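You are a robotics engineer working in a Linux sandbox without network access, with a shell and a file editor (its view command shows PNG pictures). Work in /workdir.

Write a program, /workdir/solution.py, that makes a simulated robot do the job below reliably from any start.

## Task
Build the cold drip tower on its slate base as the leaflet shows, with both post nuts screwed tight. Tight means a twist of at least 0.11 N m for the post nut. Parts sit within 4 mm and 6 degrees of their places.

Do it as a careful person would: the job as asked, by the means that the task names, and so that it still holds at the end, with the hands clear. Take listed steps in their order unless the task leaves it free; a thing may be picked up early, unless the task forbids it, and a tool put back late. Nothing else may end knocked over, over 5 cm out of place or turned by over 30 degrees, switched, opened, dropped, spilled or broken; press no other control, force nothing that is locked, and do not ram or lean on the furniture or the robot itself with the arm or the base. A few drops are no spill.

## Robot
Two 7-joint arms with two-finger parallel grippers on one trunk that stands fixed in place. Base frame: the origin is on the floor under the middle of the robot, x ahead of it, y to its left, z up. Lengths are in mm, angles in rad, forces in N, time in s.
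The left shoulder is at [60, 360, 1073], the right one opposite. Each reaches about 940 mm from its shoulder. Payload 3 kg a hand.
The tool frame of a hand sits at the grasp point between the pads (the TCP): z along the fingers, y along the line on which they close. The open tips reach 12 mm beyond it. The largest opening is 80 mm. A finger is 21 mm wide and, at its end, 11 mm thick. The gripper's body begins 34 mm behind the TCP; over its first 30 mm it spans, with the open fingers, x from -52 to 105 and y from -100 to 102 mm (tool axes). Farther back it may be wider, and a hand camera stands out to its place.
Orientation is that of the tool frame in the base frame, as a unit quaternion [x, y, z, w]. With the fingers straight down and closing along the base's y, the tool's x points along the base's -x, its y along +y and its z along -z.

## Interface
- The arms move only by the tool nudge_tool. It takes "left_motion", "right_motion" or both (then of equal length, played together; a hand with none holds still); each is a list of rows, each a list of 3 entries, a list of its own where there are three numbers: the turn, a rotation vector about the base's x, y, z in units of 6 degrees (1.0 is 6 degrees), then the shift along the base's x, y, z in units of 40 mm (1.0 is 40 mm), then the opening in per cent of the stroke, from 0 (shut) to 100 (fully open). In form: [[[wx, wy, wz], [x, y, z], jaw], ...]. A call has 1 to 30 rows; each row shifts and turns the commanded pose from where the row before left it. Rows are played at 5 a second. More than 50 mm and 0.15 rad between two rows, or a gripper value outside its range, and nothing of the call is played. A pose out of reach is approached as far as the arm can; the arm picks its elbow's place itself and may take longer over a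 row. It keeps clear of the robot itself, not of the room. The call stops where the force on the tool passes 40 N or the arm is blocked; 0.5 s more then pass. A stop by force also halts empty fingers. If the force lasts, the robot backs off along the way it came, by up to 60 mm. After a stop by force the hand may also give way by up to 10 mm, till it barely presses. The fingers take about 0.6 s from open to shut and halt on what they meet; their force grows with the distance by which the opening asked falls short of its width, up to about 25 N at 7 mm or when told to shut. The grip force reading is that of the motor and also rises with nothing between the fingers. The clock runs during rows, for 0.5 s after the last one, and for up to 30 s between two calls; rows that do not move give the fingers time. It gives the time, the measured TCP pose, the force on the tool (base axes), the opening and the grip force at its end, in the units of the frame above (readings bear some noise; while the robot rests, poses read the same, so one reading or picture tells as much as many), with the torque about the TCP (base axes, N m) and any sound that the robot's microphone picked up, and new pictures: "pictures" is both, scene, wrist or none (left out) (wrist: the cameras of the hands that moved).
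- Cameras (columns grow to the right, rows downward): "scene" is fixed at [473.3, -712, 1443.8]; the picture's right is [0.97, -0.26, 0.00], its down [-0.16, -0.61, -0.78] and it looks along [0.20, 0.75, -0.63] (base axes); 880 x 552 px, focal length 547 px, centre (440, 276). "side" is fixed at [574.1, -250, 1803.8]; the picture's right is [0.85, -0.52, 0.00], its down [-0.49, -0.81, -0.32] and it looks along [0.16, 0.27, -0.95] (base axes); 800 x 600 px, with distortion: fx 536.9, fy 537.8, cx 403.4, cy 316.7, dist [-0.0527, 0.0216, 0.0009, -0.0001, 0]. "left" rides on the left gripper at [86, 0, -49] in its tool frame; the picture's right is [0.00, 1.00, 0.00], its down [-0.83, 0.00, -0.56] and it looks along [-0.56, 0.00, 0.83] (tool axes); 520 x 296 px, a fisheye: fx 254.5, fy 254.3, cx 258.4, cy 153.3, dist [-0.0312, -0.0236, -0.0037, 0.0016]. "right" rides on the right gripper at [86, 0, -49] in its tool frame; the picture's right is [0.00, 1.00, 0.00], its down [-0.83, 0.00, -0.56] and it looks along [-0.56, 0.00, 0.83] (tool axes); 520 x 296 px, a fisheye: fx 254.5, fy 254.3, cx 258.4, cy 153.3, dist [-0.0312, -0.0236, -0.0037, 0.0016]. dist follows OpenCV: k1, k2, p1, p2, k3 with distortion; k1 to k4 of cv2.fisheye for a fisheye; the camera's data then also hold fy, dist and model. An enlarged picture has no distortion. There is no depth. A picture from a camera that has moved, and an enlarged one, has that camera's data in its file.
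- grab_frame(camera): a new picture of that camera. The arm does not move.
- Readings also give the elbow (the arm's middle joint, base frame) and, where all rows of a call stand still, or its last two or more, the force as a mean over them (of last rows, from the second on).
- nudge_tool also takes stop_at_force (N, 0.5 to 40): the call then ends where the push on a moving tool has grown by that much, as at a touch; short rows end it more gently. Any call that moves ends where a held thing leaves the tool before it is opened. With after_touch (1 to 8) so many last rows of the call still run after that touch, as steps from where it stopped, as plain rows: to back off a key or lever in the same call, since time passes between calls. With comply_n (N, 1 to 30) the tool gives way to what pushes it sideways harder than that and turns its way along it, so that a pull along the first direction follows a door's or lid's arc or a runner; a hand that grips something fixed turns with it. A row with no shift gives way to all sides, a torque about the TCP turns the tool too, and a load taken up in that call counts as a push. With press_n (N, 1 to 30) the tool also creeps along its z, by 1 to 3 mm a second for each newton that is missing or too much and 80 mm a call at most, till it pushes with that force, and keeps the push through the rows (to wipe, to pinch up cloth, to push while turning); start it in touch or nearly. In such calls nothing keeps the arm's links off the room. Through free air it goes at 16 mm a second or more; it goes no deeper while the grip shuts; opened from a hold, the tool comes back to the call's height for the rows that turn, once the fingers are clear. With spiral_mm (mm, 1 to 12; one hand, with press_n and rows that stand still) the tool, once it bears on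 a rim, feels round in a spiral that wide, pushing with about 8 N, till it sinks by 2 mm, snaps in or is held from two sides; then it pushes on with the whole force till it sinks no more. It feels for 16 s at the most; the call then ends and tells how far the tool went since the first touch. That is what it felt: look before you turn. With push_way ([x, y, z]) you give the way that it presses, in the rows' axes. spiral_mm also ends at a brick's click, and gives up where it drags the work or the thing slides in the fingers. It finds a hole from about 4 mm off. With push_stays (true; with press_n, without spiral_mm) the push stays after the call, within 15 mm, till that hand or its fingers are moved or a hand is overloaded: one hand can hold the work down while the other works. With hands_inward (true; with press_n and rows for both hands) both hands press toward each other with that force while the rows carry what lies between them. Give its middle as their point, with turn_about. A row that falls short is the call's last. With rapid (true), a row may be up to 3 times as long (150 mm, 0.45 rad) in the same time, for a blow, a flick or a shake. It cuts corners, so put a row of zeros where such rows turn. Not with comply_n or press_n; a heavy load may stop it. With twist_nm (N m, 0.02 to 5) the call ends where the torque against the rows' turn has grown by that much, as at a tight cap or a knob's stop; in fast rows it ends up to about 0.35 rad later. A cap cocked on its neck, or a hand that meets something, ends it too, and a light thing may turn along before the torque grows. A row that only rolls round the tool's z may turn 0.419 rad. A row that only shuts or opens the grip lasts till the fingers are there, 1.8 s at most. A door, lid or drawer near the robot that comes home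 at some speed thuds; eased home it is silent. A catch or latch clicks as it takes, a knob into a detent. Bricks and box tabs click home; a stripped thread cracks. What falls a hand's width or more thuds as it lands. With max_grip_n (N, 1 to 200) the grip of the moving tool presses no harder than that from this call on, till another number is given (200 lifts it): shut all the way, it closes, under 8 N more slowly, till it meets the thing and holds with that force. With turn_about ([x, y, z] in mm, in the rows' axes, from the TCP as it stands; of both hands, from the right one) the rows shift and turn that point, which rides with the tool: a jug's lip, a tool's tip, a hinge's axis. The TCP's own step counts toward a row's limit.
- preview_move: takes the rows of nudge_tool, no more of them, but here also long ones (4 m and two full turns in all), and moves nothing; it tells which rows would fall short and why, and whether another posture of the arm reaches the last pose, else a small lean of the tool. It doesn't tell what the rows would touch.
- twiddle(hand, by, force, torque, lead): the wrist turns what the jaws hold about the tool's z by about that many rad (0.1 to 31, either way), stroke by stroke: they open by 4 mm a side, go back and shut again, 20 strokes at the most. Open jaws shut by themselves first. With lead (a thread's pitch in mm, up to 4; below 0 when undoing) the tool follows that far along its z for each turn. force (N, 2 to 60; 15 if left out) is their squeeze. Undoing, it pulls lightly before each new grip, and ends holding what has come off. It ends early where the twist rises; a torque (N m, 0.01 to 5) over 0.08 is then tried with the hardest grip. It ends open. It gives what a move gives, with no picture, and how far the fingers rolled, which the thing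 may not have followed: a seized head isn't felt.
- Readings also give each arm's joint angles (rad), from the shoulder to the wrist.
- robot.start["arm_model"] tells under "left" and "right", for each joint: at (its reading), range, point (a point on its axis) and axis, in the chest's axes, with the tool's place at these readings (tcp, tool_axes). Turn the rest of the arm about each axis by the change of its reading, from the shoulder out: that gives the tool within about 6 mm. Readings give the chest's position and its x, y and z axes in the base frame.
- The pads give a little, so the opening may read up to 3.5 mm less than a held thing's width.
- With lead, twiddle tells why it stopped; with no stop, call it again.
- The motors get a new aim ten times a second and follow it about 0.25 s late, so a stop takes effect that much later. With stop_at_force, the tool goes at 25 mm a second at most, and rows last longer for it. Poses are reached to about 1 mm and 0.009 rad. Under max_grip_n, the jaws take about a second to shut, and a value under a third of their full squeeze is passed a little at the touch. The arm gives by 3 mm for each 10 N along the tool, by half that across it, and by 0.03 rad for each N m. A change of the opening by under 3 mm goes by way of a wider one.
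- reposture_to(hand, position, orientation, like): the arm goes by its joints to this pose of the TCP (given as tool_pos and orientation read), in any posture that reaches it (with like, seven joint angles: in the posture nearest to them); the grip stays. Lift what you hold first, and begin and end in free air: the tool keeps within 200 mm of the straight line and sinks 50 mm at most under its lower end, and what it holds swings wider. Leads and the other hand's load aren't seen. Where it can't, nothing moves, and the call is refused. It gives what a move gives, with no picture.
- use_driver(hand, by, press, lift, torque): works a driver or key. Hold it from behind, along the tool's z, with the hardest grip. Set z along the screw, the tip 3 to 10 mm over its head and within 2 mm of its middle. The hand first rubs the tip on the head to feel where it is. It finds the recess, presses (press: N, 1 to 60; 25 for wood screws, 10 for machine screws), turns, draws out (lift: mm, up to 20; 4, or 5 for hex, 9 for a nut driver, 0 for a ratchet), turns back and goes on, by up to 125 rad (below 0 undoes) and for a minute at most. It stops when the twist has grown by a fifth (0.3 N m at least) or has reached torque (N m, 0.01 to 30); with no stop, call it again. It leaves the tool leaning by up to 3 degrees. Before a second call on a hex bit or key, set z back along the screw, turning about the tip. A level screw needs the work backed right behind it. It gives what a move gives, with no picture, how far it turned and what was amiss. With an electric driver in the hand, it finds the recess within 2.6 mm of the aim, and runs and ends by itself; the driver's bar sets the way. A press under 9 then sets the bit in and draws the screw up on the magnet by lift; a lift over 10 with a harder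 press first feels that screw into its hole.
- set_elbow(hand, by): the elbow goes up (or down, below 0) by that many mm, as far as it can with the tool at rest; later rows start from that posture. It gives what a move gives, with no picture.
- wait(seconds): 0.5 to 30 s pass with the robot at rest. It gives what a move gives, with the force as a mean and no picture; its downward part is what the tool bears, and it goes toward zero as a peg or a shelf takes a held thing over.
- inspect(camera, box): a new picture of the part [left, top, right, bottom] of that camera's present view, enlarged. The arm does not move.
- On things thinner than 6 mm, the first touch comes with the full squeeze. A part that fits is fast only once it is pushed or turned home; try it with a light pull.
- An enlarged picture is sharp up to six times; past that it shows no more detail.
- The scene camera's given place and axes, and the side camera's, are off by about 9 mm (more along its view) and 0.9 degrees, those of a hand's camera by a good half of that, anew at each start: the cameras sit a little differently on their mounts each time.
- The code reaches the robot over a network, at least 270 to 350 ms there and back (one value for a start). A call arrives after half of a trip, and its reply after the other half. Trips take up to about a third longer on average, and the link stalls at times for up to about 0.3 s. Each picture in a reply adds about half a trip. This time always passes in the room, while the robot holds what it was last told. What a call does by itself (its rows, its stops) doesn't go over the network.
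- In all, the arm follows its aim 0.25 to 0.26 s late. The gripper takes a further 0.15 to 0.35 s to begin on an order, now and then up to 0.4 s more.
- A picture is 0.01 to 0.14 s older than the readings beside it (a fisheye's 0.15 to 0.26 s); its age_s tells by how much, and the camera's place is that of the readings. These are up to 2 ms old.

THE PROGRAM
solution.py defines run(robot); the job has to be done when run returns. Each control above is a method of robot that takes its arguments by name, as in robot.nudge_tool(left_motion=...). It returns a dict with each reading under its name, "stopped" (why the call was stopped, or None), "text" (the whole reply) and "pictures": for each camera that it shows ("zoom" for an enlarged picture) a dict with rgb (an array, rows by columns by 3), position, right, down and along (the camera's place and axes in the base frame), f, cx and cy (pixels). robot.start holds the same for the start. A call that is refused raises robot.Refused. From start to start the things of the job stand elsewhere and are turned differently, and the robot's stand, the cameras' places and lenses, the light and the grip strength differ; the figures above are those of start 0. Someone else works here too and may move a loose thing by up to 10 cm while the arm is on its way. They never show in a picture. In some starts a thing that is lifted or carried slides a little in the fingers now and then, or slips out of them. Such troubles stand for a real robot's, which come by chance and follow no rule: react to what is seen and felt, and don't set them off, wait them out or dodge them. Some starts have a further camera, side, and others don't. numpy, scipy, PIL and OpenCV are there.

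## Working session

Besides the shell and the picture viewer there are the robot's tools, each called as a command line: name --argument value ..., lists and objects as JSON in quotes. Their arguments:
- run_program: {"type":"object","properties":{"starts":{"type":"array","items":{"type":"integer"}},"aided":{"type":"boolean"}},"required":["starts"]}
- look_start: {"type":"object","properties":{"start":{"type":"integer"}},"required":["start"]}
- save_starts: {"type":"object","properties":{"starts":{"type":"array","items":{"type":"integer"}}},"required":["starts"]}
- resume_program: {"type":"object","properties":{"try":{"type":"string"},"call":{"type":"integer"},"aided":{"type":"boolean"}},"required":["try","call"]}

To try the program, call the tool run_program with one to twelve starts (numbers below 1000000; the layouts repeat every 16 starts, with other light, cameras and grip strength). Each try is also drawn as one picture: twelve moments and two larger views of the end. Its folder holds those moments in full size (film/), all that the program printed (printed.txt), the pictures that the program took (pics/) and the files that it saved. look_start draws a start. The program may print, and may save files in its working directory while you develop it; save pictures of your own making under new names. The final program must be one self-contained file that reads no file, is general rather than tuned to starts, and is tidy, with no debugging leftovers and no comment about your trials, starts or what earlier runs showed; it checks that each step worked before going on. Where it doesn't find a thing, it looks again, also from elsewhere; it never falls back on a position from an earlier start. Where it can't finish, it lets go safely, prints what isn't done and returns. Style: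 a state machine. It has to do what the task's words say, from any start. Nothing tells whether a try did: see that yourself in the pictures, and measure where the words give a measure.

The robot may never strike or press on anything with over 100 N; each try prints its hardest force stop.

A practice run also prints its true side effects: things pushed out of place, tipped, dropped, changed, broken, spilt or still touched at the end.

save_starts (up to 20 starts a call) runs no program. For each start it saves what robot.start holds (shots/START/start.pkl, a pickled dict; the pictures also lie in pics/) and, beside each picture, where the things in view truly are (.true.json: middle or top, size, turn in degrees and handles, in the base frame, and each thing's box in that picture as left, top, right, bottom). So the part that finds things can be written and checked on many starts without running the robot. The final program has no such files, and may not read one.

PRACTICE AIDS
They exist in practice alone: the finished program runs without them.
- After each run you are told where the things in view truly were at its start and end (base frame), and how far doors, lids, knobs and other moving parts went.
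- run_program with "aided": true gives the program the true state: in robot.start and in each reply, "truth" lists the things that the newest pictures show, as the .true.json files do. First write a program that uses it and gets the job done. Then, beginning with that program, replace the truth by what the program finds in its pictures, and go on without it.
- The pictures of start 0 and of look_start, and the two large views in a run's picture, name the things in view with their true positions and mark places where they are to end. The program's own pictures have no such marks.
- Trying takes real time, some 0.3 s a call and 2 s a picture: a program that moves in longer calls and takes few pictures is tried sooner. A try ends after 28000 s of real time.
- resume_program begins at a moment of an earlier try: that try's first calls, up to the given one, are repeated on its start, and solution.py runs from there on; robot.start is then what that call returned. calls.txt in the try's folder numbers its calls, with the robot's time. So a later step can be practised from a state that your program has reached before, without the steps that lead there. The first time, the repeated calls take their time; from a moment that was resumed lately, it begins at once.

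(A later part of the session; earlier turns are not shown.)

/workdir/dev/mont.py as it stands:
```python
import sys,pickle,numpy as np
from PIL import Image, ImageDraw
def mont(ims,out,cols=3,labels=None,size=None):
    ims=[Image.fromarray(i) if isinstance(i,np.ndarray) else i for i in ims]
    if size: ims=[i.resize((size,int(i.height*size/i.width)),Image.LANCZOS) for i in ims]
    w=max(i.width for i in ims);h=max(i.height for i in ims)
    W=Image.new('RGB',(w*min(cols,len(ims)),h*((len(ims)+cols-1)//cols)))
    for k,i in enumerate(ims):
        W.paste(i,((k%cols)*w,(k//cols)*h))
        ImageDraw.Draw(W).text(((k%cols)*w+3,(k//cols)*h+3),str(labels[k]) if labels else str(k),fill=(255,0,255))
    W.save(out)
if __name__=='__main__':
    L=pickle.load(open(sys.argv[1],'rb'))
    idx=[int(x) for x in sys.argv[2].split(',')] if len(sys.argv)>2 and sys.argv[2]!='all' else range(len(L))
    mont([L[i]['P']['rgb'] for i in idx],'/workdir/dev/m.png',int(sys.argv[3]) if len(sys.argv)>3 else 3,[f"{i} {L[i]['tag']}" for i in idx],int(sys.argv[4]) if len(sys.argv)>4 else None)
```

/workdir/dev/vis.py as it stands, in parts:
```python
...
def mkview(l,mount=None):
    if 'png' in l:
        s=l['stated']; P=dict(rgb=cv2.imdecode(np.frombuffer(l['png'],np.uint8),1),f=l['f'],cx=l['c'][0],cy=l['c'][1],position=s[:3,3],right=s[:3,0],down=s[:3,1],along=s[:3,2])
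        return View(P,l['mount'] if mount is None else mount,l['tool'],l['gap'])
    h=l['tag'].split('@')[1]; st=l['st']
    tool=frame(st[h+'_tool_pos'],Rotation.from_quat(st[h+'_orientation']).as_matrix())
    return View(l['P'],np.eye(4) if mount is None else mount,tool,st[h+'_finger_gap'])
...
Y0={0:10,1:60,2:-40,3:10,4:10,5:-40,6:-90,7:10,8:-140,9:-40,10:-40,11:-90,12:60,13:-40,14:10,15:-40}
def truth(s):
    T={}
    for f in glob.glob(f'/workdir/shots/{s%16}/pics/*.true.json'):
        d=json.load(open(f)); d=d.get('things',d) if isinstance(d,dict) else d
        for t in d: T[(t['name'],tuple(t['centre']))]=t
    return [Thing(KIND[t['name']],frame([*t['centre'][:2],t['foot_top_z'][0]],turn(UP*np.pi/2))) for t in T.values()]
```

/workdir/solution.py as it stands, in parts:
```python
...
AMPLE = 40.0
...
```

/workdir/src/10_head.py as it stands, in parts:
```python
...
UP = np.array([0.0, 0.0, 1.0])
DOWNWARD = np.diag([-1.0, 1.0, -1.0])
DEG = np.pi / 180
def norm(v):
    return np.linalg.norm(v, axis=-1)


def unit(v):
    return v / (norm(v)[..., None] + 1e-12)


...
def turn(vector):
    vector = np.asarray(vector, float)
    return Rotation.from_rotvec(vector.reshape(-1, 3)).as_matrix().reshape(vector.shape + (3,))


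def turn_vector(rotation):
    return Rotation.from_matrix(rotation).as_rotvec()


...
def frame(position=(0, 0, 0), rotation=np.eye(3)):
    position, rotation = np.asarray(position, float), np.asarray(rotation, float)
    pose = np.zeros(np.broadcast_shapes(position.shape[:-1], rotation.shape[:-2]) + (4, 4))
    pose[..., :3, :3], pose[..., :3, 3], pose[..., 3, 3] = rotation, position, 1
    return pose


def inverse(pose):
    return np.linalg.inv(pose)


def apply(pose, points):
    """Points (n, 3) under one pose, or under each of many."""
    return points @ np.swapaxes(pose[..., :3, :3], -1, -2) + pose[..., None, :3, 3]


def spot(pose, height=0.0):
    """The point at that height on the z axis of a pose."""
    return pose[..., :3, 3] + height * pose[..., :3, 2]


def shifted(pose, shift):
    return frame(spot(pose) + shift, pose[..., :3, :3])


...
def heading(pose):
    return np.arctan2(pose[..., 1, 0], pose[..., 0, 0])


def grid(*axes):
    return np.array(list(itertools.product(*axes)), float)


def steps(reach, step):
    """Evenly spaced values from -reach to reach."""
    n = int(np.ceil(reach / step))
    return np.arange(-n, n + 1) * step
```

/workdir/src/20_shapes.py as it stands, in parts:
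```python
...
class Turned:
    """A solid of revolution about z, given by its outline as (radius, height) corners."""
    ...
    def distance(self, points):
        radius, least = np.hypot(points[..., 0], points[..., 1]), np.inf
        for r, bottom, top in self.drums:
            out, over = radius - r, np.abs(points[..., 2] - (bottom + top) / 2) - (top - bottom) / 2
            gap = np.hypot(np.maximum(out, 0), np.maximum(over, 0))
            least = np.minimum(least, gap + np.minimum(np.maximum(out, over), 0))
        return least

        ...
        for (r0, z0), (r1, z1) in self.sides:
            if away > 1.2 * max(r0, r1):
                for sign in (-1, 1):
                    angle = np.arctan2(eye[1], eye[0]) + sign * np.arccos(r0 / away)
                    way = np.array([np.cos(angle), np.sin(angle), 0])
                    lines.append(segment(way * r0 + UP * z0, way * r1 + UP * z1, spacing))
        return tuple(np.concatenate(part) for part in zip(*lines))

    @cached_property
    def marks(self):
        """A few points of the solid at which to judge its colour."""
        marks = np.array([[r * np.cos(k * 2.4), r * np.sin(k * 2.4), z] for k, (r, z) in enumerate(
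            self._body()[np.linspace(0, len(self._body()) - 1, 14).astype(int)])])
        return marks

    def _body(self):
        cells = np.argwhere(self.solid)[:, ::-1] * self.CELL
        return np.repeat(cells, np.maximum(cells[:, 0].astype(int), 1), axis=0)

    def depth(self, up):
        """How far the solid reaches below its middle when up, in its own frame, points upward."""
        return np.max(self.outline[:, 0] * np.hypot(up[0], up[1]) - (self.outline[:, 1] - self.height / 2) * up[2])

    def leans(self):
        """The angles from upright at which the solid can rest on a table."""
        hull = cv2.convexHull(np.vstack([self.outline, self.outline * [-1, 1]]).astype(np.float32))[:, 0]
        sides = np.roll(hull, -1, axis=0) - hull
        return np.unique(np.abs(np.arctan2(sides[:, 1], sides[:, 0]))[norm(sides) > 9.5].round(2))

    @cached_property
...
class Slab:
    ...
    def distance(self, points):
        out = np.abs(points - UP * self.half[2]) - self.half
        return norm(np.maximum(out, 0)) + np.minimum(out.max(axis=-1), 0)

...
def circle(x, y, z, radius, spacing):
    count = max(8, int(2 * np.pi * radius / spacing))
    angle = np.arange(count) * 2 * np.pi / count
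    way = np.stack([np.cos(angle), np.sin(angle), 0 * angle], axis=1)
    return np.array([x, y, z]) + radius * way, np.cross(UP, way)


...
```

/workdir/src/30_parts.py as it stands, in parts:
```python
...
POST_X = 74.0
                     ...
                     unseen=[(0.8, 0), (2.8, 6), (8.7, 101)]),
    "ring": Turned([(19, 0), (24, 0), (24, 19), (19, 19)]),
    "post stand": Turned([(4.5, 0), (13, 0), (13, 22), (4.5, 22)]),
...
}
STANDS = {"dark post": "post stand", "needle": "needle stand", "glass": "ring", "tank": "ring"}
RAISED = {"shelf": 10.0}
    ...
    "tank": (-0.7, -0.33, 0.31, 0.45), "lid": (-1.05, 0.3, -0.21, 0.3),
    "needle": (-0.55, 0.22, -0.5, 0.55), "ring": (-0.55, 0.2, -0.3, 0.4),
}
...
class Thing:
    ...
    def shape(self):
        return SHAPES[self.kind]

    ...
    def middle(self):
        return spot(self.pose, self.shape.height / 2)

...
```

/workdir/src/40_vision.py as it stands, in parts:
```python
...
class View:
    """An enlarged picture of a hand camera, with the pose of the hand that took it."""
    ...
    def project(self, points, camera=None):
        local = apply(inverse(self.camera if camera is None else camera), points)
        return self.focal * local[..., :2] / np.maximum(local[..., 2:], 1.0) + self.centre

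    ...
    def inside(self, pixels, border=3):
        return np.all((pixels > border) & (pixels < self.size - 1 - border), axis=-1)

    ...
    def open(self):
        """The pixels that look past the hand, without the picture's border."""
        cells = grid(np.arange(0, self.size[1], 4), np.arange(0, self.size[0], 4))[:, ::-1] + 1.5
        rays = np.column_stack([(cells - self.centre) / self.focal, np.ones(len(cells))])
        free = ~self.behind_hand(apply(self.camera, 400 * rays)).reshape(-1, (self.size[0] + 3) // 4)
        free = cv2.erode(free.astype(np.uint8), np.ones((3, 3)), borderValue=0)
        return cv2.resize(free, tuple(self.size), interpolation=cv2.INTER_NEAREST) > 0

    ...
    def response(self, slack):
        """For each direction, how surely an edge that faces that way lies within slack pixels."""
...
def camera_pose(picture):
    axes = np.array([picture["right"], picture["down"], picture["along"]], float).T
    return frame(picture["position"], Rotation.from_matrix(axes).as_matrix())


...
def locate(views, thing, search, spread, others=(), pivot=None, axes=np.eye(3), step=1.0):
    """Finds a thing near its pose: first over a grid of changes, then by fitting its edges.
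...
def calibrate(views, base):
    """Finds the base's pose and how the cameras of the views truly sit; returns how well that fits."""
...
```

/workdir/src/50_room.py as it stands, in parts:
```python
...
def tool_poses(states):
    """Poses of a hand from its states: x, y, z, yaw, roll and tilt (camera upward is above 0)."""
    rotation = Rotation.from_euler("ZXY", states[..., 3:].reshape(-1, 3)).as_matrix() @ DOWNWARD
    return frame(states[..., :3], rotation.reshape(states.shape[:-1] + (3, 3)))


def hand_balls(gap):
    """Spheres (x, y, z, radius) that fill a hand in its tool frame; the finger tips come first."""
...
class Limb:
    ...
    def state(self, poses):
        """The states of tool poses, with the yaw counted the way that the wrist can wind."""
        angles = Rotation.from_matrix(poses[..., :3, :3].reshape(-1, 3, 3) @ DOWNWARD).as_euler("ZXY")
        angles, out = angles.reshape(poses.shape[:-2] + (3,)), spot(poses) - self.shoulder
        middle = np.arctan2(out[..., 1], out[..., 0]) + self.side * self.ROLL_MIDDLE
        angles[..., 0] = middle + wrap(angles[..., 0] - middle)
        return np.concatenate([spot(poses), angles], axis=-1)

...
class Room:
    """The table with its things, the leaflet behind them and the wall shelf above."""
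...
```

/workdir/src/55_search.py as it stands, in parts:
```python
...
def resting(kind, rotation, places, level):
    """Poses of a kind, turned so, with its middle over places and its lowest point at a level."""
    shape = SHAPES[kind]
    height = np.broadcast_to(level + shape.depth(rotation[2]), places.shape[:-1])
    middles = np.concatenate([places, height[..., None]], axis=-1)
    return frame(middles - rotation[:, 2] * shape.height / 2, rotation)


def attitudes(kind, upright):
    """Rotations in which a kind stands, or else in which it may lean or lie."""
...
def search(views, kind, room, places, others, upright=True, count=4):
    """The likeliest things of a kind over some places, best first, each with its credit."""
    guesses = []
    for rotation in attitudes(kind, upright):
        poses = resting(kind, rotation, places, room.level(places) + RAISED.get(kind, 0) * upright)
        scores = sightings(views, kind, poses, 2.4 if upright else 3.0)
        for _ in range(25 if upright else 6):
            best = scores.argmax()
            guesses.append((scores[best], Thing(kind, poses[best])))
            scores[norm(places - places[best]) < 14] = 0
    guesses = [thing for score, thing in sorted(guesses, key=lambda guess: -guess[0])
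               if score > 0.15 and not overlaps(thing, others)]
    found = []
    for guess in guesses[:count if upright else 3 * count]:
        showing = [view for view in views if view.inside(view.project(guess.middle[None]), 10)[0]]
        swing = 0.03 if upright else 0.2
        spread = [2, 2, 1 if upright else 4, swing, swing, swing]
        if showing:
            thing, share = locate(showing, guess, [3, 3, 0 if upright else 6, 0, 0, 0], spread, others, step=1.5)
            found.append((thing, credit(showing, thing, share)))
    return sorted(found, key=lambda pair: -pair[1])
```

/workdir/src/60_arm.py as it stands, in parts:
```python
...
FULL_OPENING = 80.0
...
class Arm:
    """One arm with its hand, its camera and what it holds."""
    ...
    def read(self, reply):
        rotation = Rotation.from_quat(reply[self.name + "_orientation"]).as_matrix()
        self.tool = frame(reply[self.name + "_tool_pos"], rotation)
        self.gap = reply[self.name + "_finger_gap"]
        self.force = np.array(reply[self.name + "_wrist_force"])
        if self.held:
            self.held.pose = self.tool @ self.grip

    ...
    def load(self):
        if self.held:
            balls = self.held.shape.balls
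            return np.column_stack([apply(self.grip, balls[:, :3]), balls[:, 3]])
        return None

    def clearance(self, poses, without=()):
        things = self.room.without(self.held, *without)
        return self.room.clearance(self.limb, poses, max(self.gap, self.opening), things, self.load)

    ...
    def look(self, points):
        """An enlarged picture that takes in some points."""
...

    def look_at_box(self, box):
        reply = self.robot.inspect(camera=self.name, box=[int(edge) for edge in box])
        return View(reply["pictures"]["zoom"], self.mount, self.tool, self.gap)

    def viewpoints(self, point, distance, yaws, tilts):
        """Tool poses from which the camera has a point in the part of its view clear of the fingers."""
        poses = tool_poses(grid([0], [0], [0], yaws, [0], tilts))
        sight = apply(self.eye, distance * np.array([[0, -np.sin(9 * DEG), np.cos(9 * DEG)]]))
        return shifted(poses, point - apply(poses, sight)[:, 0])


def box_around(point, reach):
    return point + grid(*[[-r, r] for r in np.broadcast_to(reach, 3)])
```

View /workdir/dev/m.png

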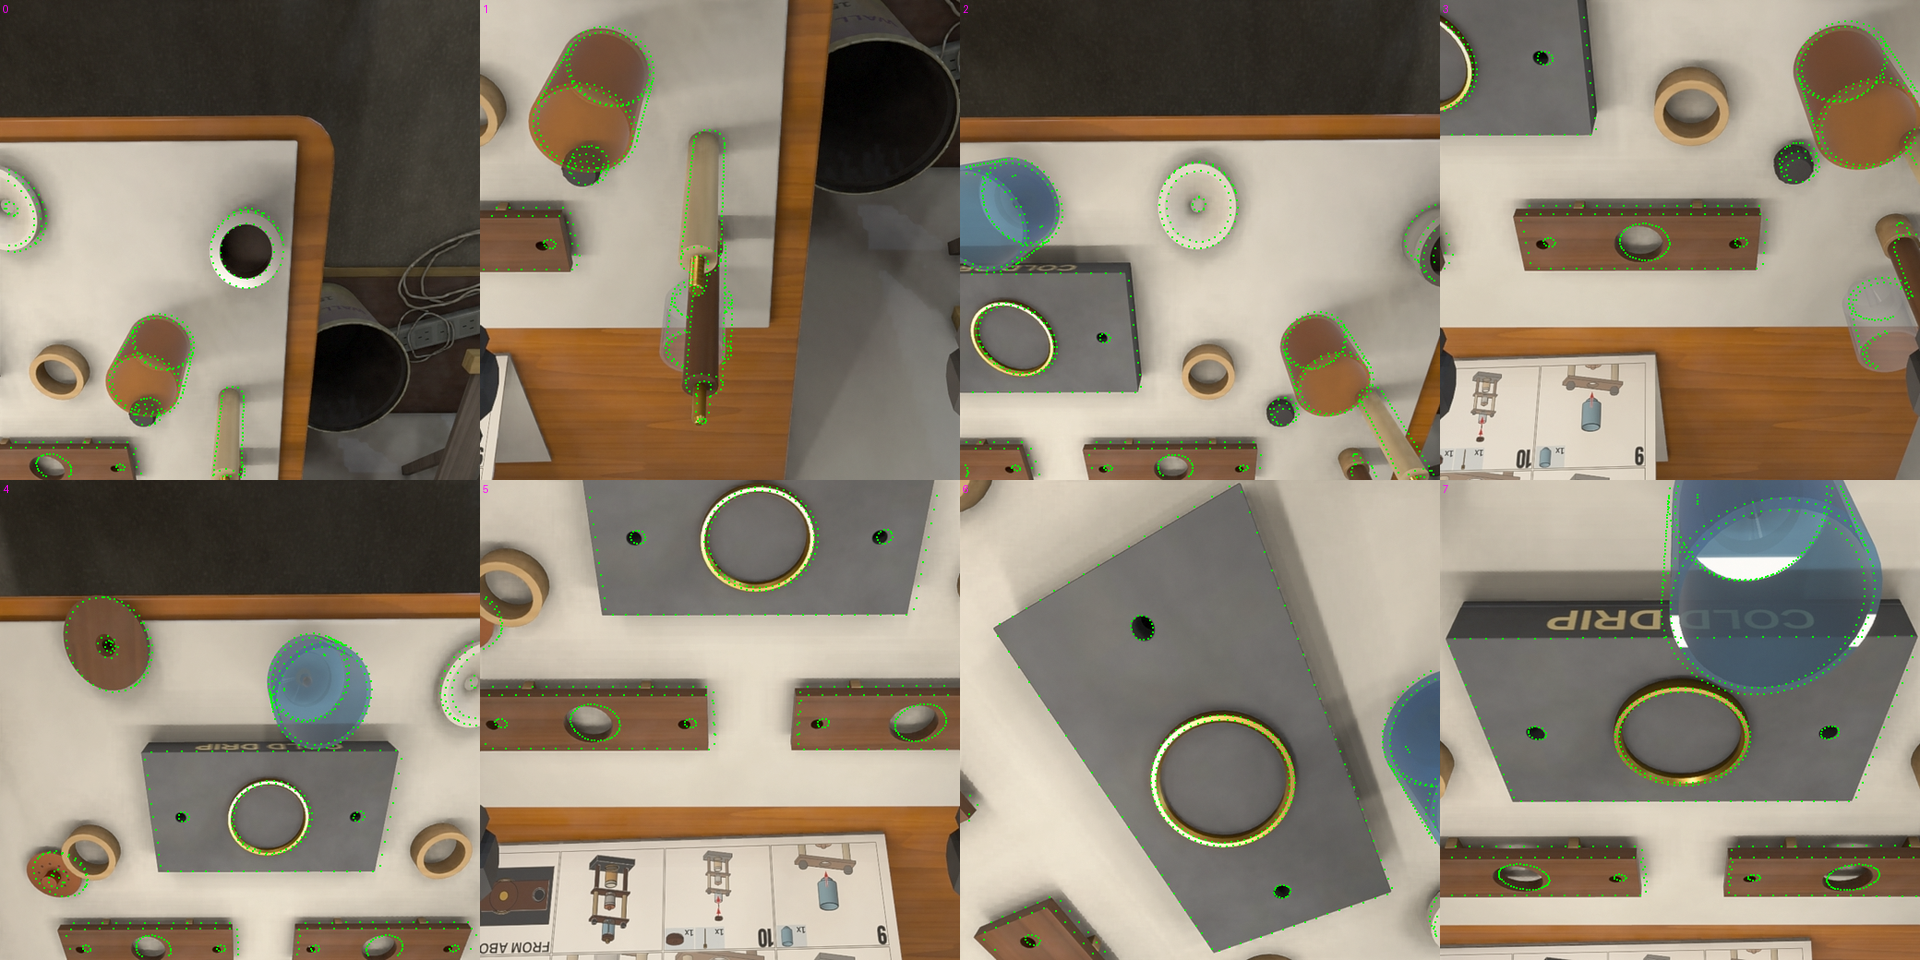

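```bash
cd /workdir; cat > dev/t_cal.py <<'EOF'
exec(open('/workdir/dev/vis.py').read())
for s in map(int,sys.argv[1:]):
    f=glob.glob(f'runs/0[01][09]_start{s}')[0]+'/log.pkl'; L=pickle.load(open(f,'rb'))
    b=Thing('base',L[-1]['things'][0][1].copy())
    V=[mkview(l) for l in L]
    for m in V: m.mount[:]=np.eye(4)
    V=[v for v in V if v.inside(v.project(apply(b.pose,grid([-74,0,74],[0],[30]))),10).sum()>=2]
    t0=time.time(); sh=calibrate(V,b); t0=time.time()-t0
    R=[locate([v],b,[2,2,0,0,0,0],[2,2,2,0,0,.01]) for v in V]
    print(s,len(V),round(sh,2),spot(b.pose)-[665,Y0[s],748],round(heading(b.pose)/DEG,2),'worst',round(min(r[1] for r in R),2),np.abs([spot(r[0].pose)-spot(b.pose) for r in R]).max(0),[np.r_[spot(m),100/norm(m[:3,0])-100].round(1).tolist() for m in(L[0]['mount'],L[-1]['mount'])],round(t0,1))
    pickle.dump((L,b.pose),open(f'dev/surv{s}.pkl','wb'))
EOF
export OMP_NUM_THREADS=1; (python3 dev/t_cal.py 0 1 2 3 4 5 6 7 > /tmp/a.txt &  python3 dev/t_cal.py 8 9 10 11 12 13 14 15 > /tmp/b.txt; wait); cat /tmp/a.txt /tmp/b.txt
```

```text
0 16 0.94 [-0.27 -0.87  0.42] 89.94 worst 0.94 [0.39 0.8  0.49] [[-0.3, -2.6, -0.6, -0.2], [-3.3, -7.6, -6.9, -0.0]] 13.5
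1 16 0.98 [-0.38 -0.27  0.31] 90.06 worst 0.93 [0.3  0.4  0.49] [[-4.3, -1.1, 4.1, -0.2], [-2.5, 0.9, 0.4, -0.1]] 10.6
2 16 0.97 [0.39 0.09 0.6 ] 89.83 worst 0.92 [0.34 0.4  0.4 ] [[3.4, -0.2, -1.8, -0.2], [2.7, 3.4, -0.1, -0.1]] 13.1
3 16 0.98 [-0.27 -0.42  0.29] 89.9 worst 0.92 [0.34 0.32 0.38] [[0.8, -0.2, 0.1, -0.2], [3.8, 1.4, -4.9, -0.2]] 10.7
4 16 0.98 [ 0.25 -0.59  0.35] 89.95 worst 0.92 [0.33 0.21 0.61] [[-0.0, 4.3, -9.0, -0.3], [3.3, 1.6, -5.0, -0.4]] 13.2
5 16 0.98 [-0.25  0.53  0.27] 90.08 worst 0.93 [0.29 0.26 0.44] [[-4.0, -5.6, 4.3, -0.2], [3.5, -2.8, 2.5, -0.2]] 13.6
6 16 0.98 [0.46 0.18 0.36] 90.0 worst 0.93 [0.23 0.37 0.35] [[0.7, -1.2, -11.8, -0.1], [0.5, -1.0, 8.5, -0.3]] 11.4
7 16 0.97 [-0.62 -0.64  0.6 ] 89.94 worst 0.96 [0.49 0.32 0.51] [[1.0, -4.9, -2.4, 0.1], [2.3, -0.2, 10.3, -0.2]] 9.3
8 16 0.96 [-0.07 -0.19  0.44] 90.0 worst 0.92 [0.32 0.46 0.4 ] [[-4.2, 6.2, -20.3, -0.1], [0.2, -0.5, -6.1, -0.2]] 12.4
9 16 0.99 [-0.4   0.58  0.45] 90.14 worst 0.95 [0.2  0.21 0.52] [[0.7, -3.1, 3.7, -0.1], [-5.1, -2.6, -6.6, 0.1]] 13.1
10 16 0.95 [-0.68  0.2   0.62] 89.81 worst 0.95 [0.57 0.48 0.53] [[2.4, -1.4, 2.4, -0.2], [1.5, -0.8, 0.0, -0.0]] 12.9
11 16 0.95 [-0.11 -0.72  0.02] 90.0 worst 0.9 [0.26 0.46 0.55] [[3.0, 2.0, -8.3, -0.2], [-3.3, -4.9, 3.3, -0.1]] 10.3
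12 16 0.93 [-0.23  0.11  0.45] 89.88 worst 0.94 [0.48 2.15 0.66] [[1.2, 3.7, -3.8, 0.1], [-0.9, 0.2, 13.1, -0.1]] 8.9
13 16 0.97 [-0.64 -0.16  0.7 ] 90.05 worst 0.94 [0.35 0.34 0.39] [[-0.6, 2.5, 0.6, -0.1], [-2.3, -3.1, -2.6, 0.0]] 11.5
14 16 0.98 [-0.48 -0.15  0.48] 89.8 worst 0.94 [0.46 0.33 0.33] [[1.8, 5.1, -3.3, -0.2], [-5.9, -0.8, 1.8, 0.0]] 11.9
15 16 0.96 [0.19 0.73 0.29] 90.17 worst 0.9 [0.44 0.28 0.52] [[-0.3, 0.2, 3.1, -0.2], [3.4, -0.1, 1.0, -0.2]] 11.2
```

```bash
cd /workdir; cat > dev/t_x.py <<'EOF'
exec(open('/workdir/dev/vis.py').read())
for s in (12,):
    L,bp=pickle.load(open(f'dev/surv{s}.pkl','rb')); b=Thing('base',bp)
    V=[mkview(l) for l in L]; V=[v for v in V if v.inside(v.project(apply(b.pose,grid([-74,0,74],[0],[30]))),10).sum()>=2]
    for it in range(2):
        print([np.r_[spot(m),turn_vector(m[:3,:3])/DEG] for m in(L[0]['mount'],L[-1]['mount'])],heading(b.pose)/DEG)
        for v in V:
            t,sh=locate([v],b,[4,4,0,0,0,0],[2,2,2,0,0,.01]); print('  ',v.mount is L[0]['mount'],spot(v.tool).round(),round(sh,2),spot(t.pose)-spot(b.pose),round((heading(t.pose)-heading(b.pose))/DEG,2)) if v.mount is L[0]['mount'] else 0
        calibrate(V,b)
EOF
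python3 dev/t_x.py
```

```text
[array([ 1.19,  3.7 , -3.83,  0.04, -0.4 ,  0.29]), array([-0.93,  0.24, 13.1 , -0.29,  0.36,  0.22])] 89.88302962891638
   True [ 600.  219. 1052.] 0.99 [0.17 0.05 0.09] -0.01
   True [ 600.   40. 1051.] 0.99 [ 0.17 -0.08 -0.17] -0.04
   True [ 600.   40. 1051.] 1.0 [-0.02  0.06  0.09] -0.03
   True [653.  45. 944.] 0.99 [-0.14  0.32  0.66] -0.05
   True [579.  60. 947.] 0.94 [-0.04  0.05  0.13] -0.01
   True [ 606.   60. 1026.] 1.0 [-0.49  2.15 -0.04] -0.2
   True [657.  76. 945.] 0.97 [-0.25  0.45  0.35] -0.05
   True [648.  57. 945.] 1.0 [ 0.04 -0.   -0.  ] -0.04
   True [583.  40. 925.] 0.99 [ 0.02 -0.01  0.03] -0.03
[array([ 1.19,  3.69, -3.83,  0.04, -0.4 ,  0.29]), array([-0.93,  0.24, 13.1 , -0.29,  0.36,  0.22])] 89.88317490246594
   True [ 600.  219. 1052.] 0.99 [0.17 0.05 0.09] -0.01
   True [ 600.   40. 1051.] 0.99 [ 0.17 -0.08 -0.17] -0.04
   True [ 600.   40. 1051.] 1.0 [-0.02  0.06  0.09] -0.03
   True [653.  45. 944.] 0.99 [-0.14  0.32  0.66] -0.05
   True [579.  60. 947.] 0.94 [-0.04  0.05  0.13] -0.01
   True [ 606.   60. 1026.] 1.0 [-0.49  2.16 -0.04] -0.2
   True [657.  76. 945.] 0.97 [-0.25  0.45  0.35] -0.05
   True [648.  57. 945.] 1.0 [ 0.04 -0.   -0.  ] -0.04
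   True [583.  40. 925.] 0.99 [ 0.02 -0.01  0.03] -0.03
```

```bash
cd /workdir; cat > dev/t_x.py <<'EOF'
exec(open('/workdir/dev/vis.py').read())
for s in (12,0,10,7):
    L,bp=pickle.load(open(f'dev/surv{s}.pkl','rb'))
    for arm in('left','right'):
        E=np.array([spot(inverse(l['tool'])@l['stated']) for l in L if l['arm']==arm]); print(s,arm,norm(E-np.median(E,0)).round(1))
EOF
python3 dev/t_x.py; sed -n 22,36p runs/010_start12/calls.txt | tr '\n' ';'
```

```text
12 left [0.3 0.4 0.4 0.4 0.4 0.4 1.  0.2 0.7 0.7 0.9 0.9]
12 right [0.2 0.2 0.5 0.5 0.3 0.3 0.2 0.6 0.  1.  1.  0.5]
0 left [0.3 0.4 0.2 0.2 0.2 0.2 0.7 0.5 0.5 0.7 0.6 0.6]
0 right [0.2 0.1 0.3 0.3 0.4 0.5 0.7 0.6 0.4 0.5 0.8 1.1]
10 left [0.1 0.2 0.1 0.2 0.4 0.6 0.9 0.5 0.4 1.  1.3 1.2]
10 right [0.4 0.5 0.3 0.3 0.4 0.5 1.2 0.1 0.1 0.6 1.2 0.3]
7 left [0.3 0.4 0.1 0.  0.3 0.4 0.9 0.4 0.6 0.5 0.7 0.6]
7 right [0.2 0.1 0.6 0.6 0.2 0.2 0.9 0.5 0.3 0.9 0.7 1.1]
22 46.4 s nudge_tool;23 56.0 s nudge_tool;24 56.3 s inspect;25 60.8 s nudge_tool;26 61.2 s inspect;27 64.0 s nudge_tool;28 64.4 s inspect;29 69.0 s nudge_tool;30 69.4 s inspect;31 74.3 s nudge_tool;32 74.7 s inspect;33 77.7 s nudge_tool;34 78.1 s inspect;35 85.2 s nudge_tool;36 86.7 s nudge_tool;
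```

```bash
cd /workdir; cat > dev/t_x.py <<'EOF'
exec(open('/workdir/dev/vis.py').read())
for s in (12,):
    L,bp=pickle.load(open(f'dev/surv{s}.pkl','rb'))
    for arm in('left','right'):
        E=np.array([turn_vector((inverse(L[0]['tool'])@L[0]['stated'])[:3,:3].T@(inverse(l['tool'])@l['stated'])[:3,:3]) for l in L if l['arm']==arm]); print(s,arm,(norm(E-np.median(E,0))/DEG).round(2))
    for l in L[12:18]: print(spot(l['stated']),turn_vector(l['tool'][:3,:3]@DOWNWARD)/DEG)
    v=mkview(L[14]); b=Thing('base',bp); t,sh=locate([v],b,[4,4,0,0,0,0],[3,3,3,.03,.03,.03]); print(spot(t.pose,30)-spot(bp,30),turn_vector(t.pose[:3,:3]@bp[:3,:3].T)/DEG,sh)
EOF
python3 dev/t_x.py; cat runs/010_start12/pics/028_zoom.json; grep -h age_s runs/0{09,10}_*/pics/*zoom.json | python3 -c "
import sys,json,numpy as np
a=[json.loads(l)['age_s'] for l in sys.stdin.read().replace('}{','}\n{').split('\n') if l]; print(len(a),np.percentile(a,[0,50,99,100]))"
```

```text
12 left [0.   0.   0.03 0.03 0.02 0.02 0.2  0.08 0.55 0.09 0.06 0.1 ]
12 right [0.01 0.02 0.01 0.01 0.01 0.02 0.08 0.13 0.05 0.14 0.14 0.12]
[616.5 -32.4 994.3] [ 0.24 -0.12 65.09]
[481.7  60.1 967.6] [ -0.12 -17.95   0.  ]
[ 519.7   59.7 1076.1] [-0.34 -0.11  0.  ]
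[641.  161.2 994.3] [ -0.12  -0.37 -79.7 ]
[ 720.8   76.6 1008.8] [  14.31    2.   -164.43]
[ 624.9   51.8 1014.6] [  48.42    6.18 -158.28]
[-0.56  2.09  0.08] [ 0.42  0.26 -0.05] 0.99851537
384 [0.152   0.217   0.25917 0.262  ]cat: runs/010_start12/pics/028_zoom.json: No such file or directory
```

```bash
cd /workdir; cat > dev/t_dim.py <<'EOF'
exec(open('/workdir/dev/vis.py').read())
def rim_scan(items,rs,zs,title):
    S=np.zeros((len(zs),len(rs)))
    for v,c in items:
        lay=v.response(0)
        a=np.arange(48)*2*np.pi/48; w=np.stack([np.cos(a),np.sin(a),0*a],1)
        for i,z in enumerate(zs):
            P=c+UP*z+rs[:,None,None]*w; u=v.project(P); t=unit(v.project(P+.1*np.cross(UP,w))-u)
            f=np.round(np.arctan2(-t[...,0],t[...,1])/np.pi*8).astype(int)%8; q=np.clip(u+.5,0,519).astype(int)
            S[i]+=lay[f,q[...,1],q[...,0]].mean(1)/255
    S/=len(items); out=[]
    from scipy.ndimage import maximum_filter
    pk=np.argwhere((S==maximum_filter(S,7))&(S>.25)); pk=sorted(pk,key=lambda p:-S[tuple(p)])[:7]
    print(title,len(items),[(float(rs[j]),float(zs[i]),int(100*S[i,j])) for i,j in pk])
D=[pickle.load(open(f'dev/surv{s}.pkl','rb')) for s in(1,2,4,5,13,14)]
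for title,off,rs,zs in(('ring+',(45,165),(15,30),(-2,30)),('ring-',(45,-165),(15,30),(-2,30)),('pstand',(160,325),(8,18),(-2,30)),('pstand',(160,-325),(8,18),(-2,30)),('nstand',(-60,-241),(2,15),(-2,108))):
    items=[]
    for L,bp in D:
        c=spot(bp)+[*off,-.4]
        for l in L:
            v=mkview(l)
            if v.inside(v.project(c[None]+[0,0,20]),40)[0]: items.append((v,c))
    rim_scan(items,np.arange(*rs,.25),np.arange(*zs,.5),title)
EOF
python3 dev/t_dim.py
```

```text
ring+ 22 [(18.5, 21.0, 88), (24.75, 21.0, 85), (21.5, 26.5, 64), (22.0, 15.0, 64), (27.75, 7.0, 61), (29.75, 3.5, 59), (25.0, 11.5, 59)]
ring- 22 [(24.75, 21.0, 84), (18.75, 20.5, 81), (27.0, 16.5, 65), (29.75, 3.0, 64), (27.75, 7.0, 64), (21.5, 26.0, 63), (29.75, 11.5, 61)]
pstand 11 [(13.5, 1.0, 49), (9.5, 23.5, 43), (12.0, 26.5, 42), (10.25, 3.5, 37), (13.25, 7.0, 35), (13.5, 17.5, 25)]
pstand 10 [(13.5, 0.5, 45), (9.5, 23.5, 38), (11.5, 26.0, 36), (10.5, 3.5, 32), (13.25, 7.0, 32), (17.5, -0.5, 29)]
nstand 10 [(8.25, 101.0, 74), (11.25, 39.5, 53), (11.75, 1.0, 52), (3.75, 40.0, 47), (7.75, 30.0, 28), (2.5, 47.5, 26)]
```

```bash
cd /workdir; python3 - <<'EOF'
p='src/30_parts.py'; s=open(p).read()
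old=s[s.index('    "ring": Turned'):s.index('STANDS =')]
s=s.replace(old,'''    "ring": Turned([(18.7, 0), (24.8, 0), (24.8, 20.3), (18.7, 20.3)], unseen=[(18.7, 0)]),
    "post stand": Turned([(4.5, 0), (13.5, 0), (13.5, 22), (4.5, 22)]),
    "needle stand": Turned([(3.7, 0), (11.4, 0), (11.4, 40), (3.7, 40)]),
    "needle in its stand": Turned([(0, 0), (11.4, 0), (11.4, 40), (2.8, 40), (2.8, 88), (8.7, 88),
                                   (8.7, 101), (8, 102), (0, 102)], unseen=[(8.7, 101)]),
}
''')
s=s.replace('''    "needle": (-0.55, 0.22, -0.5, 0.55), "ring": (-0.55, 0.2, -0.3, 0.4),''','''    "needle": (-0.55, 0.22, -0.5, 0.55), "needle in its stand": (-0.55, 0.2, -0.38, 0.5),
    "ring": (-0.55, 0.2, -0.3, 0.4),''')
open(p,'w').write(s)

p='src/55_search.py'; s=open(p).read()
s=s.replace('''    guesses = []
    for rotation in attitudes(kind, upright):''','''    if kind == "needle" and upright:
        stands = [other for other in others if other.kind != STANDS[kind]]
        return [(Thing(kind, thing.pose), worth)
                for thing, worth in search(views, "needle in its stand", room, places, stands)]
    guesses = []
    for rotation in attitudes(kind, upright):''')
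open(p,'w').write(s)

p='src/60_arm.py'; s=open(p).read()
old=s[s.index('    def look_at_box'):s.index('    def viewpoints')]
s=s.replace(old,'''    def look_at_box(self, box):
        """An enlarged picture of a box of pixels; it is taken anew while the hand still settles."""
        for _ in range(4):
            picture = self.robot.inspect(camera=self.name, box=[int(edge) for edge in box])["pictures"]["zoom"]
            before, self.tool = self.tool, camera_pose(picture) @ inverse(self.eye)
            drift = inverse(before) @ self.tool
            if norm(spot(drift)) < 1.6 and norm(turn_vector(drift[:3, :3])) < 0.23 * DEG:
                break
        if self.held:
            self.held.pose = self.tool @ self.grip
        return View(picture, self.mount, self.tool, self.gap)

    def look_at(self, *things, border=6.0):
        """An enlarged picture of some things."""
        return self.look(np.vstack([apply(thing.pose, thing.shape.hull(border)) for thing in things]))

''')
open(p,'w').write(s)

p='src/20_shapes.py'; s=open(p).read()
old=s[s.index('    @cached_property\n    def marks'):s.index('    def depth(self, up):\n        """How far')]
s=s.replace(old,'''    @cached_property
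    def marks(self):
        """A few points, spread through the solid, at which to judge its colour."""
        heights, radii = np.nonzero(self.solid)
        bulk = np.cumsum(radii + 1.0)
        chosen = np.searchsorted(bulk, (np.arange(14) + 0.5) / 14 * bulk[-1])
        angle, radii = 2.4 * np.arange(14), 0.9 * radii[chosen]
        return self.CELL * np.column_stack([radii * np.cos(angle), radii * np.sin(angle), heights[chosen]])

    def hull(self, border):
        """Points that enclose the solid with a border."""
        return np.vstack([circle(0, 0, z, self.radius + border, 10)[0] for z in (-border, self.height + border)])

''')
s=s.replace('''    def depth(self, up):
        return self.half @ np.abs(up)
''','''    def hull(self, border):
        return box_around(UP * self.half[2], self.half + border)

    def depth(self, up):
        return self.half @ np.abs(up)
''')
open(p,'w').write(s)
p='src/60_arm.py'; s=open(p).read()
s=s[:s.index('\n\ndef box_around')]
open(p,'w').write(s)
p='src/10_head.py'; s=open(p).read()
s=s.replace('''def steps(reach, step):''','''def box_around(point, reach):
    return point + grid(*[[-r, r] for r in np.broadcast_to(reach, 3)])


def steps(reach, step):''')
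open(p,'w').write(s)
EOF
cat > src/70_plan.py <<'EOF'


# ---------------------------------------------------------------------------------------- plans

@dataclass(frozen=True)
class Step:
    """One part of the leaflet: where its foot goes on the base, and how deep it enters its seat.

    supports are the earlier steps that form the seat; none means the base.
    """
    kind: str
    along: float
    height: float
    entry: float
    supports: tuple = ()


LEAFLET = [
    Step("carafe", 0, 30, 6), Step("dark post", POST_X, 7, 23), Step("dark post", -POST_X, 7, 23),
    Step("funnel", 0, 101, 7, (0,)),
    Step("shelf", 0, 150, 23, (1, 2)),
    Step("glass", 0, 140, 20, (4,)),
    Step("pale post", POST_X, 160, 13, (1,)), Step("pale post", -POST_X, 160, 13, (2,)),
    Step("basket", 0, 172, 38, (5,)),
    Step("spreader", 0, 213, 7, (8,)),
    Step("shelf", 0, 280, 22, (6, 7)), Step("nut", POST_X, 290, 12, (6,)), Step("nut", -POST_X, 290, 12, (7,)),
    Step("tank", 0, 270, 20, (10,)),
    Step("lid", 0, 353, 7, (13,)), Step("needle", 0, 295, 76, (14,)),
]

# For each kind: how low the finger tips reach on it, its width there, and how far it is lifted.
HOLDS = {
    "carafe": (54, 58, 35), "dark post": (125, 22, 45), "funnel": (8.5, 58, 35), "shelf": (0.5, 56, 35),
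    "glass": (46, 50, 45), "pale post": (102, 22, 35), "basket": (39.5, 52, 35), "spreader": (11.5, 14, 35),
    "nut": (4, 26.6, 35), "tank": (66, 58, 45), "lid": (8.5, 58, 35), "needle": (89, 17.4, 62),
}
STAND_OFF = 60.0
HOVER = 26.0


@dataclass
class Job:
    """A thing to be taken by an arm at a tool pose and put at a target; step is None for the table."""
    thing: Thing
    target: np.ndarray
    step: Step
    arm: Arm
    pick: np.ndarray
    cost: float


def opening_for(kind):
    return min(FULL_OPENING, HOLDS[kind][1] + 20)


def spins(kind):
    """The turns about its own axis that leave a kind the same."""
    angles = np.arange(0, 360, 180 if kind == "shelf" else 8) * DEG
    return frame(np.zeros(3), turn(np.outer(angles, UP)))


def grips(kind, straight):
    """Tool poses in a kind's own frame from which to take it, and what speaks against each."""
    tilts = [0] if straight else [0, -12, 12, -22, 22, -32, 32, -42, 42, -52, 52, 62, -75, 75, -90, 90]
    tilt, short = grid(np.array(tilts) * DEG, [0] if straight else [0, 5, 22, 42] if kind == "shelf" else [0, 5]).T
    height = HOLDS[kind][0] + 12 * np.cos(tilt) + 10.5 * np.abs(np.sin(tilt))
    zero = np.zeros(len(tilt))
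    states = np.column_stack([short * np.where(tilt < 0, -1, 1), zero, height, zero, zero, tilt])
    return tool_poses(states), 7 * tilt ** 2 + short / (12 if kind == "shelf" else 2.5)


def stance_costs(arm, thing, holds, things, rise):
    """For each of some holds and each spin: the tool's pose at a thing, and its cost or infinity."""
    room, opening = arm.room, opening_for(thing.kind)
    poses = (thing.pose @ spins(thing.kind) @ holds[:, None]).reshape(-1, 4, 4)
    clear, leeway = np.full(len(poses), AMPLE), np.full(len(poses), np.inf)
    alive = np.arange(len(poses))
    for up, back in ((0, 0), (1, 0), (0, 1), (0.5, 0), (0, 0.33), (0, 0.66)):
        moved = shifted(poses[alive], up * rise * UP - back * STAND_OFF * poses[alive, :3, 2])
        gaps, slack = room.clearance(arm.limb, moved, opening, things)
        if not up:
            balls = hand_balls(opening)
            own = thing.distance(apply(moved, balls[:, :3])) - balls[:, 3]
            gaps = np.where(own.min(axis=1) > 2, gaps, -1)
        clear[alive], leeway[alive] = np.minimum(clear[alive], gaps), np.minimum(leeway[alive], slack)
        alive = alive[clear[alive] > 2.5]
        if not len(alive):
            break
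    costs = np.full(len(poses), np.inf)
    costs[alive] = 40 / clear[alive] + 50 / (leeway[alive] + 8)
    costs[alive] += 0.25 * np.abs(arm.limb.state(poses[alive])[:, 3] + arm.limb.side * 0.8) if len(alive) else 0
    return poses.reshape(len(holds), -1, 4, 4), costs.reshape(len(holds), -1)


def plan(arms, thing, target, step, things):
    """The best way to take a thing and put it at a target (None: anywhere), or None."""
    holds, against = grips(thing.kind, straight=step is not None and step.kind == "nut")
    things = [other for other in things if other is not thing]
    best = None
    for some in np.array_split(np.argsort(against), -(-len(against) // 6)):
        for arm in arms:
            if best and best.cost < against[some].min() + 4:
                return best
            picks, costs = stance_costs(arm, thing, holds[some], things, HOLDS[thing.kind][2])
            total = against[some] + costs.min(axis=1)
            able = np.isfinite(total)
            if target is not None and able.any():
                there, rise = Thing(thing.kind, target), HOVER + (step.entry if step else 0)
                total[able] += stance_costs(arm, there, holds[some][able], things, rise)[1].min(axis=1)
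            k = total.argmin()
            if total[k] < (best.cost if best else np.inf):
                best = Job(thing, target, step, arm, picks[k, costs[k].argmin()], total[k])
    return best


def nominal(base, step):
    """The pose that the leaflet gives a part."""
    return base.pose @ frame([step.along, 0, step.height])
EOF
cat > dev/t_plan.py <<'EOF'
exec(open('/workdir/dev/vis.py').read())
class Fake: pass
def world(s):
    r=Fake(); r.start=pickle.load(open(f'/workdir/shots/{s}/start.pkl','rb')); room=Room(); arms=[Arm(r,n,room) for n in('left','right')]
    room.base=Thing('base',frame([665,Y0[s],748],turn(UP*np.pi/2))); T=truth(s)
    for t in T:
        if s==7 and t.kind=='nut' and t.middle[1]>400: t.pose=resting('nut',turn(UP*np.pi/2)@turn([0,84*DEG,0]),np.array([605.,409]),740)
        if s==4 and t.kind=='basket': R=turn(UP*np.pi/2)@turn([0,22*DEG,0]); t.pose=frame(np.array([831,402,769])-24*R[:,2],R)
    room.things=[room.base]+T+[Thing('ring',frame([710,Y0[s]+d,748])) for d in(-165,165)]+[Thing(STANDS[t.kind],t.pose) for t in T if t.kind in('needle','dark post')]
    return room,arms,T
if __name__=='__main__':
  for s in map(int,sys.argv[1:]):
    room,arms,loose=world(s); out=[]; t0=time.time()
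    for st in LEAFLET:
        tg=nominal(room.base,st); C=[t for t in loose if t.kind==st.kind]
        J=[j for j in(plan(arms,t,tg,st,room.things) for t in C) if j]
        if J:
            j=min(J,key=lambda j:j.cost); t=j.thing; g=inverse(t.pose)@j.pick
            tl=np.degrees(np.arccos(min(1,-g[2,2])))*np.sign(g[2,0]); sh=norm(g[:2,3])
            out.append(f"{st.kind[:3]}{j.arm.name[0].upper()}{j.cost:.0f}"+(f"t{tl:.0f}" if abs(tl)>1 else '')+(f"s{sh:.0f}" if sh>1 else ''))
        else:
            t=C[0]; j=plan(arms,t,None,None,room.things); out.append(f"[{st.kind[:3]} {'stage%.0f'%j.cost if j else 'BLOCKED'}]")
        loose.remove(t); t.pose=tg
    print(s,' '.join(out),'%.0fs'%(time.time()-t0),flush=True)
EOF
export OMP_NUM_THREADS=1; (python3 dev/t_plan.py 0 1 2 3 4 5 6 7 > /tmp/a.txt &  python3 dev/t_plan.py 8 9 10 11 12 13 14 15 > /tmp/b.txt; wait); cat /tmp/a.txt /tmp/b.txt
```

```text
0 carL3 darR4t-12 darL4t-12 funR6 sheL7t-12 glaL4t12 palL3 palR3 basL5 sprR10t-12 sheR23t52s42 [nut stage9] [nut stage4] tanR6t-32 lidR7t-22 neeR6t-22 3s
1 carL3t12 darL4t-12 darR4t-12 funL6t12 sheL6t-12 glaL4 palL3 palR3 basL16t-42s5 sprR10t-12 sheR24t52s42 nutL17 nutR14 tanR6t-32 lidL7t-12 neeL5t-12 3s
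2 carL3 darR4t-12 darL4t-12 funL6t12 sheR6t-12 glaR25t62s5 palL3 palR3 basL6 sprR10t-12 sheL10t-22s22 nutL13 nutR16 tanL4t-12 lidR6t-12 neeR6t-12 3s
3 carL4 darR4t-12 darL4t-12 funL6t12 sheR7t-12s5 glaL4t-12 palL3 palR3 basL5 sprR10t-12 sheL9t-22s22 nutL12 nutL14 tanR5t-22 lidL7t-12 neeR6t-22 2s
4 carL3 darR4t-12 darL4t-12 funL6t12 sheL7t-12 glaL5t-12 palL3 palR3 basL6t-12 sprR10t-12 sheR9t-22s22 nutL13 nutR12 tanR4t-12 lidL6t-12 neeR6t-22 3s
5 carL3 darR4t-12 darL4t-12 funL8 sheR8 glaL8t-22 palL3 palR3 basL6 sprR10t-12 sheL10t-22s22 nutL13 nutR13 tanR4t-22 lidR8 neeR6t-12 3s
6 carL4t-12 darR4t-12 darL4t-12 funR6 sheR11s42 glaL6t12 palR3 palL4t-22 basL6 sprR11t-12 sheL13t-22s42 [nut stage4] [nut stage5] tanR6t-32 lidR7t12 neeR6t-12 3s
7 carL4 darR4t-12 darL4t-12 funL6t12 sheR7t-12s5 glaL4t-12 palL3 palR3 basL19t52 sprR15t-22 sheL9t-22s22 nutR17 [nut stage7] tanL4t-12 lidR7t-22 neeR6t-22 2s
8 carL4t-12 darL4t-12 darR4t-12 funL9 sheR5t12 glaL5t-12 palR3 palL5t-22 basL6t-12 sprR11t-12 [she BLOCKED] nutR17 [nut stage5] tanR6t-22 lidR7t-12 neeR5t-12 3s
9 carL4 darR4t-12 darL4t-12 funL8t-12 sheR10s22 glaL4t-12 palL3 palR3 basR6 sprR10t-12 sheL10t-22s22 nutL14 [nut stage3] tanR6t-32 lidR6t-12 neeR6t-12 3s
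10 carL4 darR4t-12 darL4t-12 funL7 sheL10t22 glaR5t-12 palL3 palR3 basL6t-12 sprR12t-12 sheR23t52s42 [nut BLOCKED] [nut stage9] tanR6t-32 lidR6t-12 neeR6t-12 2s
11 carL3 darR4t-12 darL4t-12 funL6t-12 sheR5t12 glaL12t-32s5 palR3 palL4t-22 basR5 sprL10t-12 sheL13t-22s42 nutL13 [nut stage4] tanR3 lidR9t22 neeR6t-12 3s
12 carL4 darL4t-12 darR4t-12 funL6t12 sheL6t-12 glaL6t-22 palL3 palR3 basL6 sprR11t-12 sheR10t-22s22 nutL14 [nut stage5] tanR4t-12 lidL6 neeL5t-12 3s
13 carL3 darR4t-12 darL4t-12 funL6 sheR6t-12 glaL7t-22 palL3 palR3 basR5 sprR10t12 sheL12t-32s5 [nut stage9] [nut BLOCKED] tanR4t-12 lidR9 neeR6t-12 3s
14 carL4 darR4t-12 darL4t-12 funR6 sheL7t-12 [gla BLOCKED] palL3 palR3 basL6 sprR14t-22 sheR9t-22s22 [nut stage4] [nut stage6] tanR4 lidR7t-22 neeR6t-22 3s
15 carL3 darR4t-12 darL4t-12 funR5 sheR6t-12 glaL4t-12 palL3 palR3 basL10t-12 sprR14t-22 sheL10t-22s22 nutR15 [nut stage3] tanR4t-22 lidR9 neeR6t-12 2s
```

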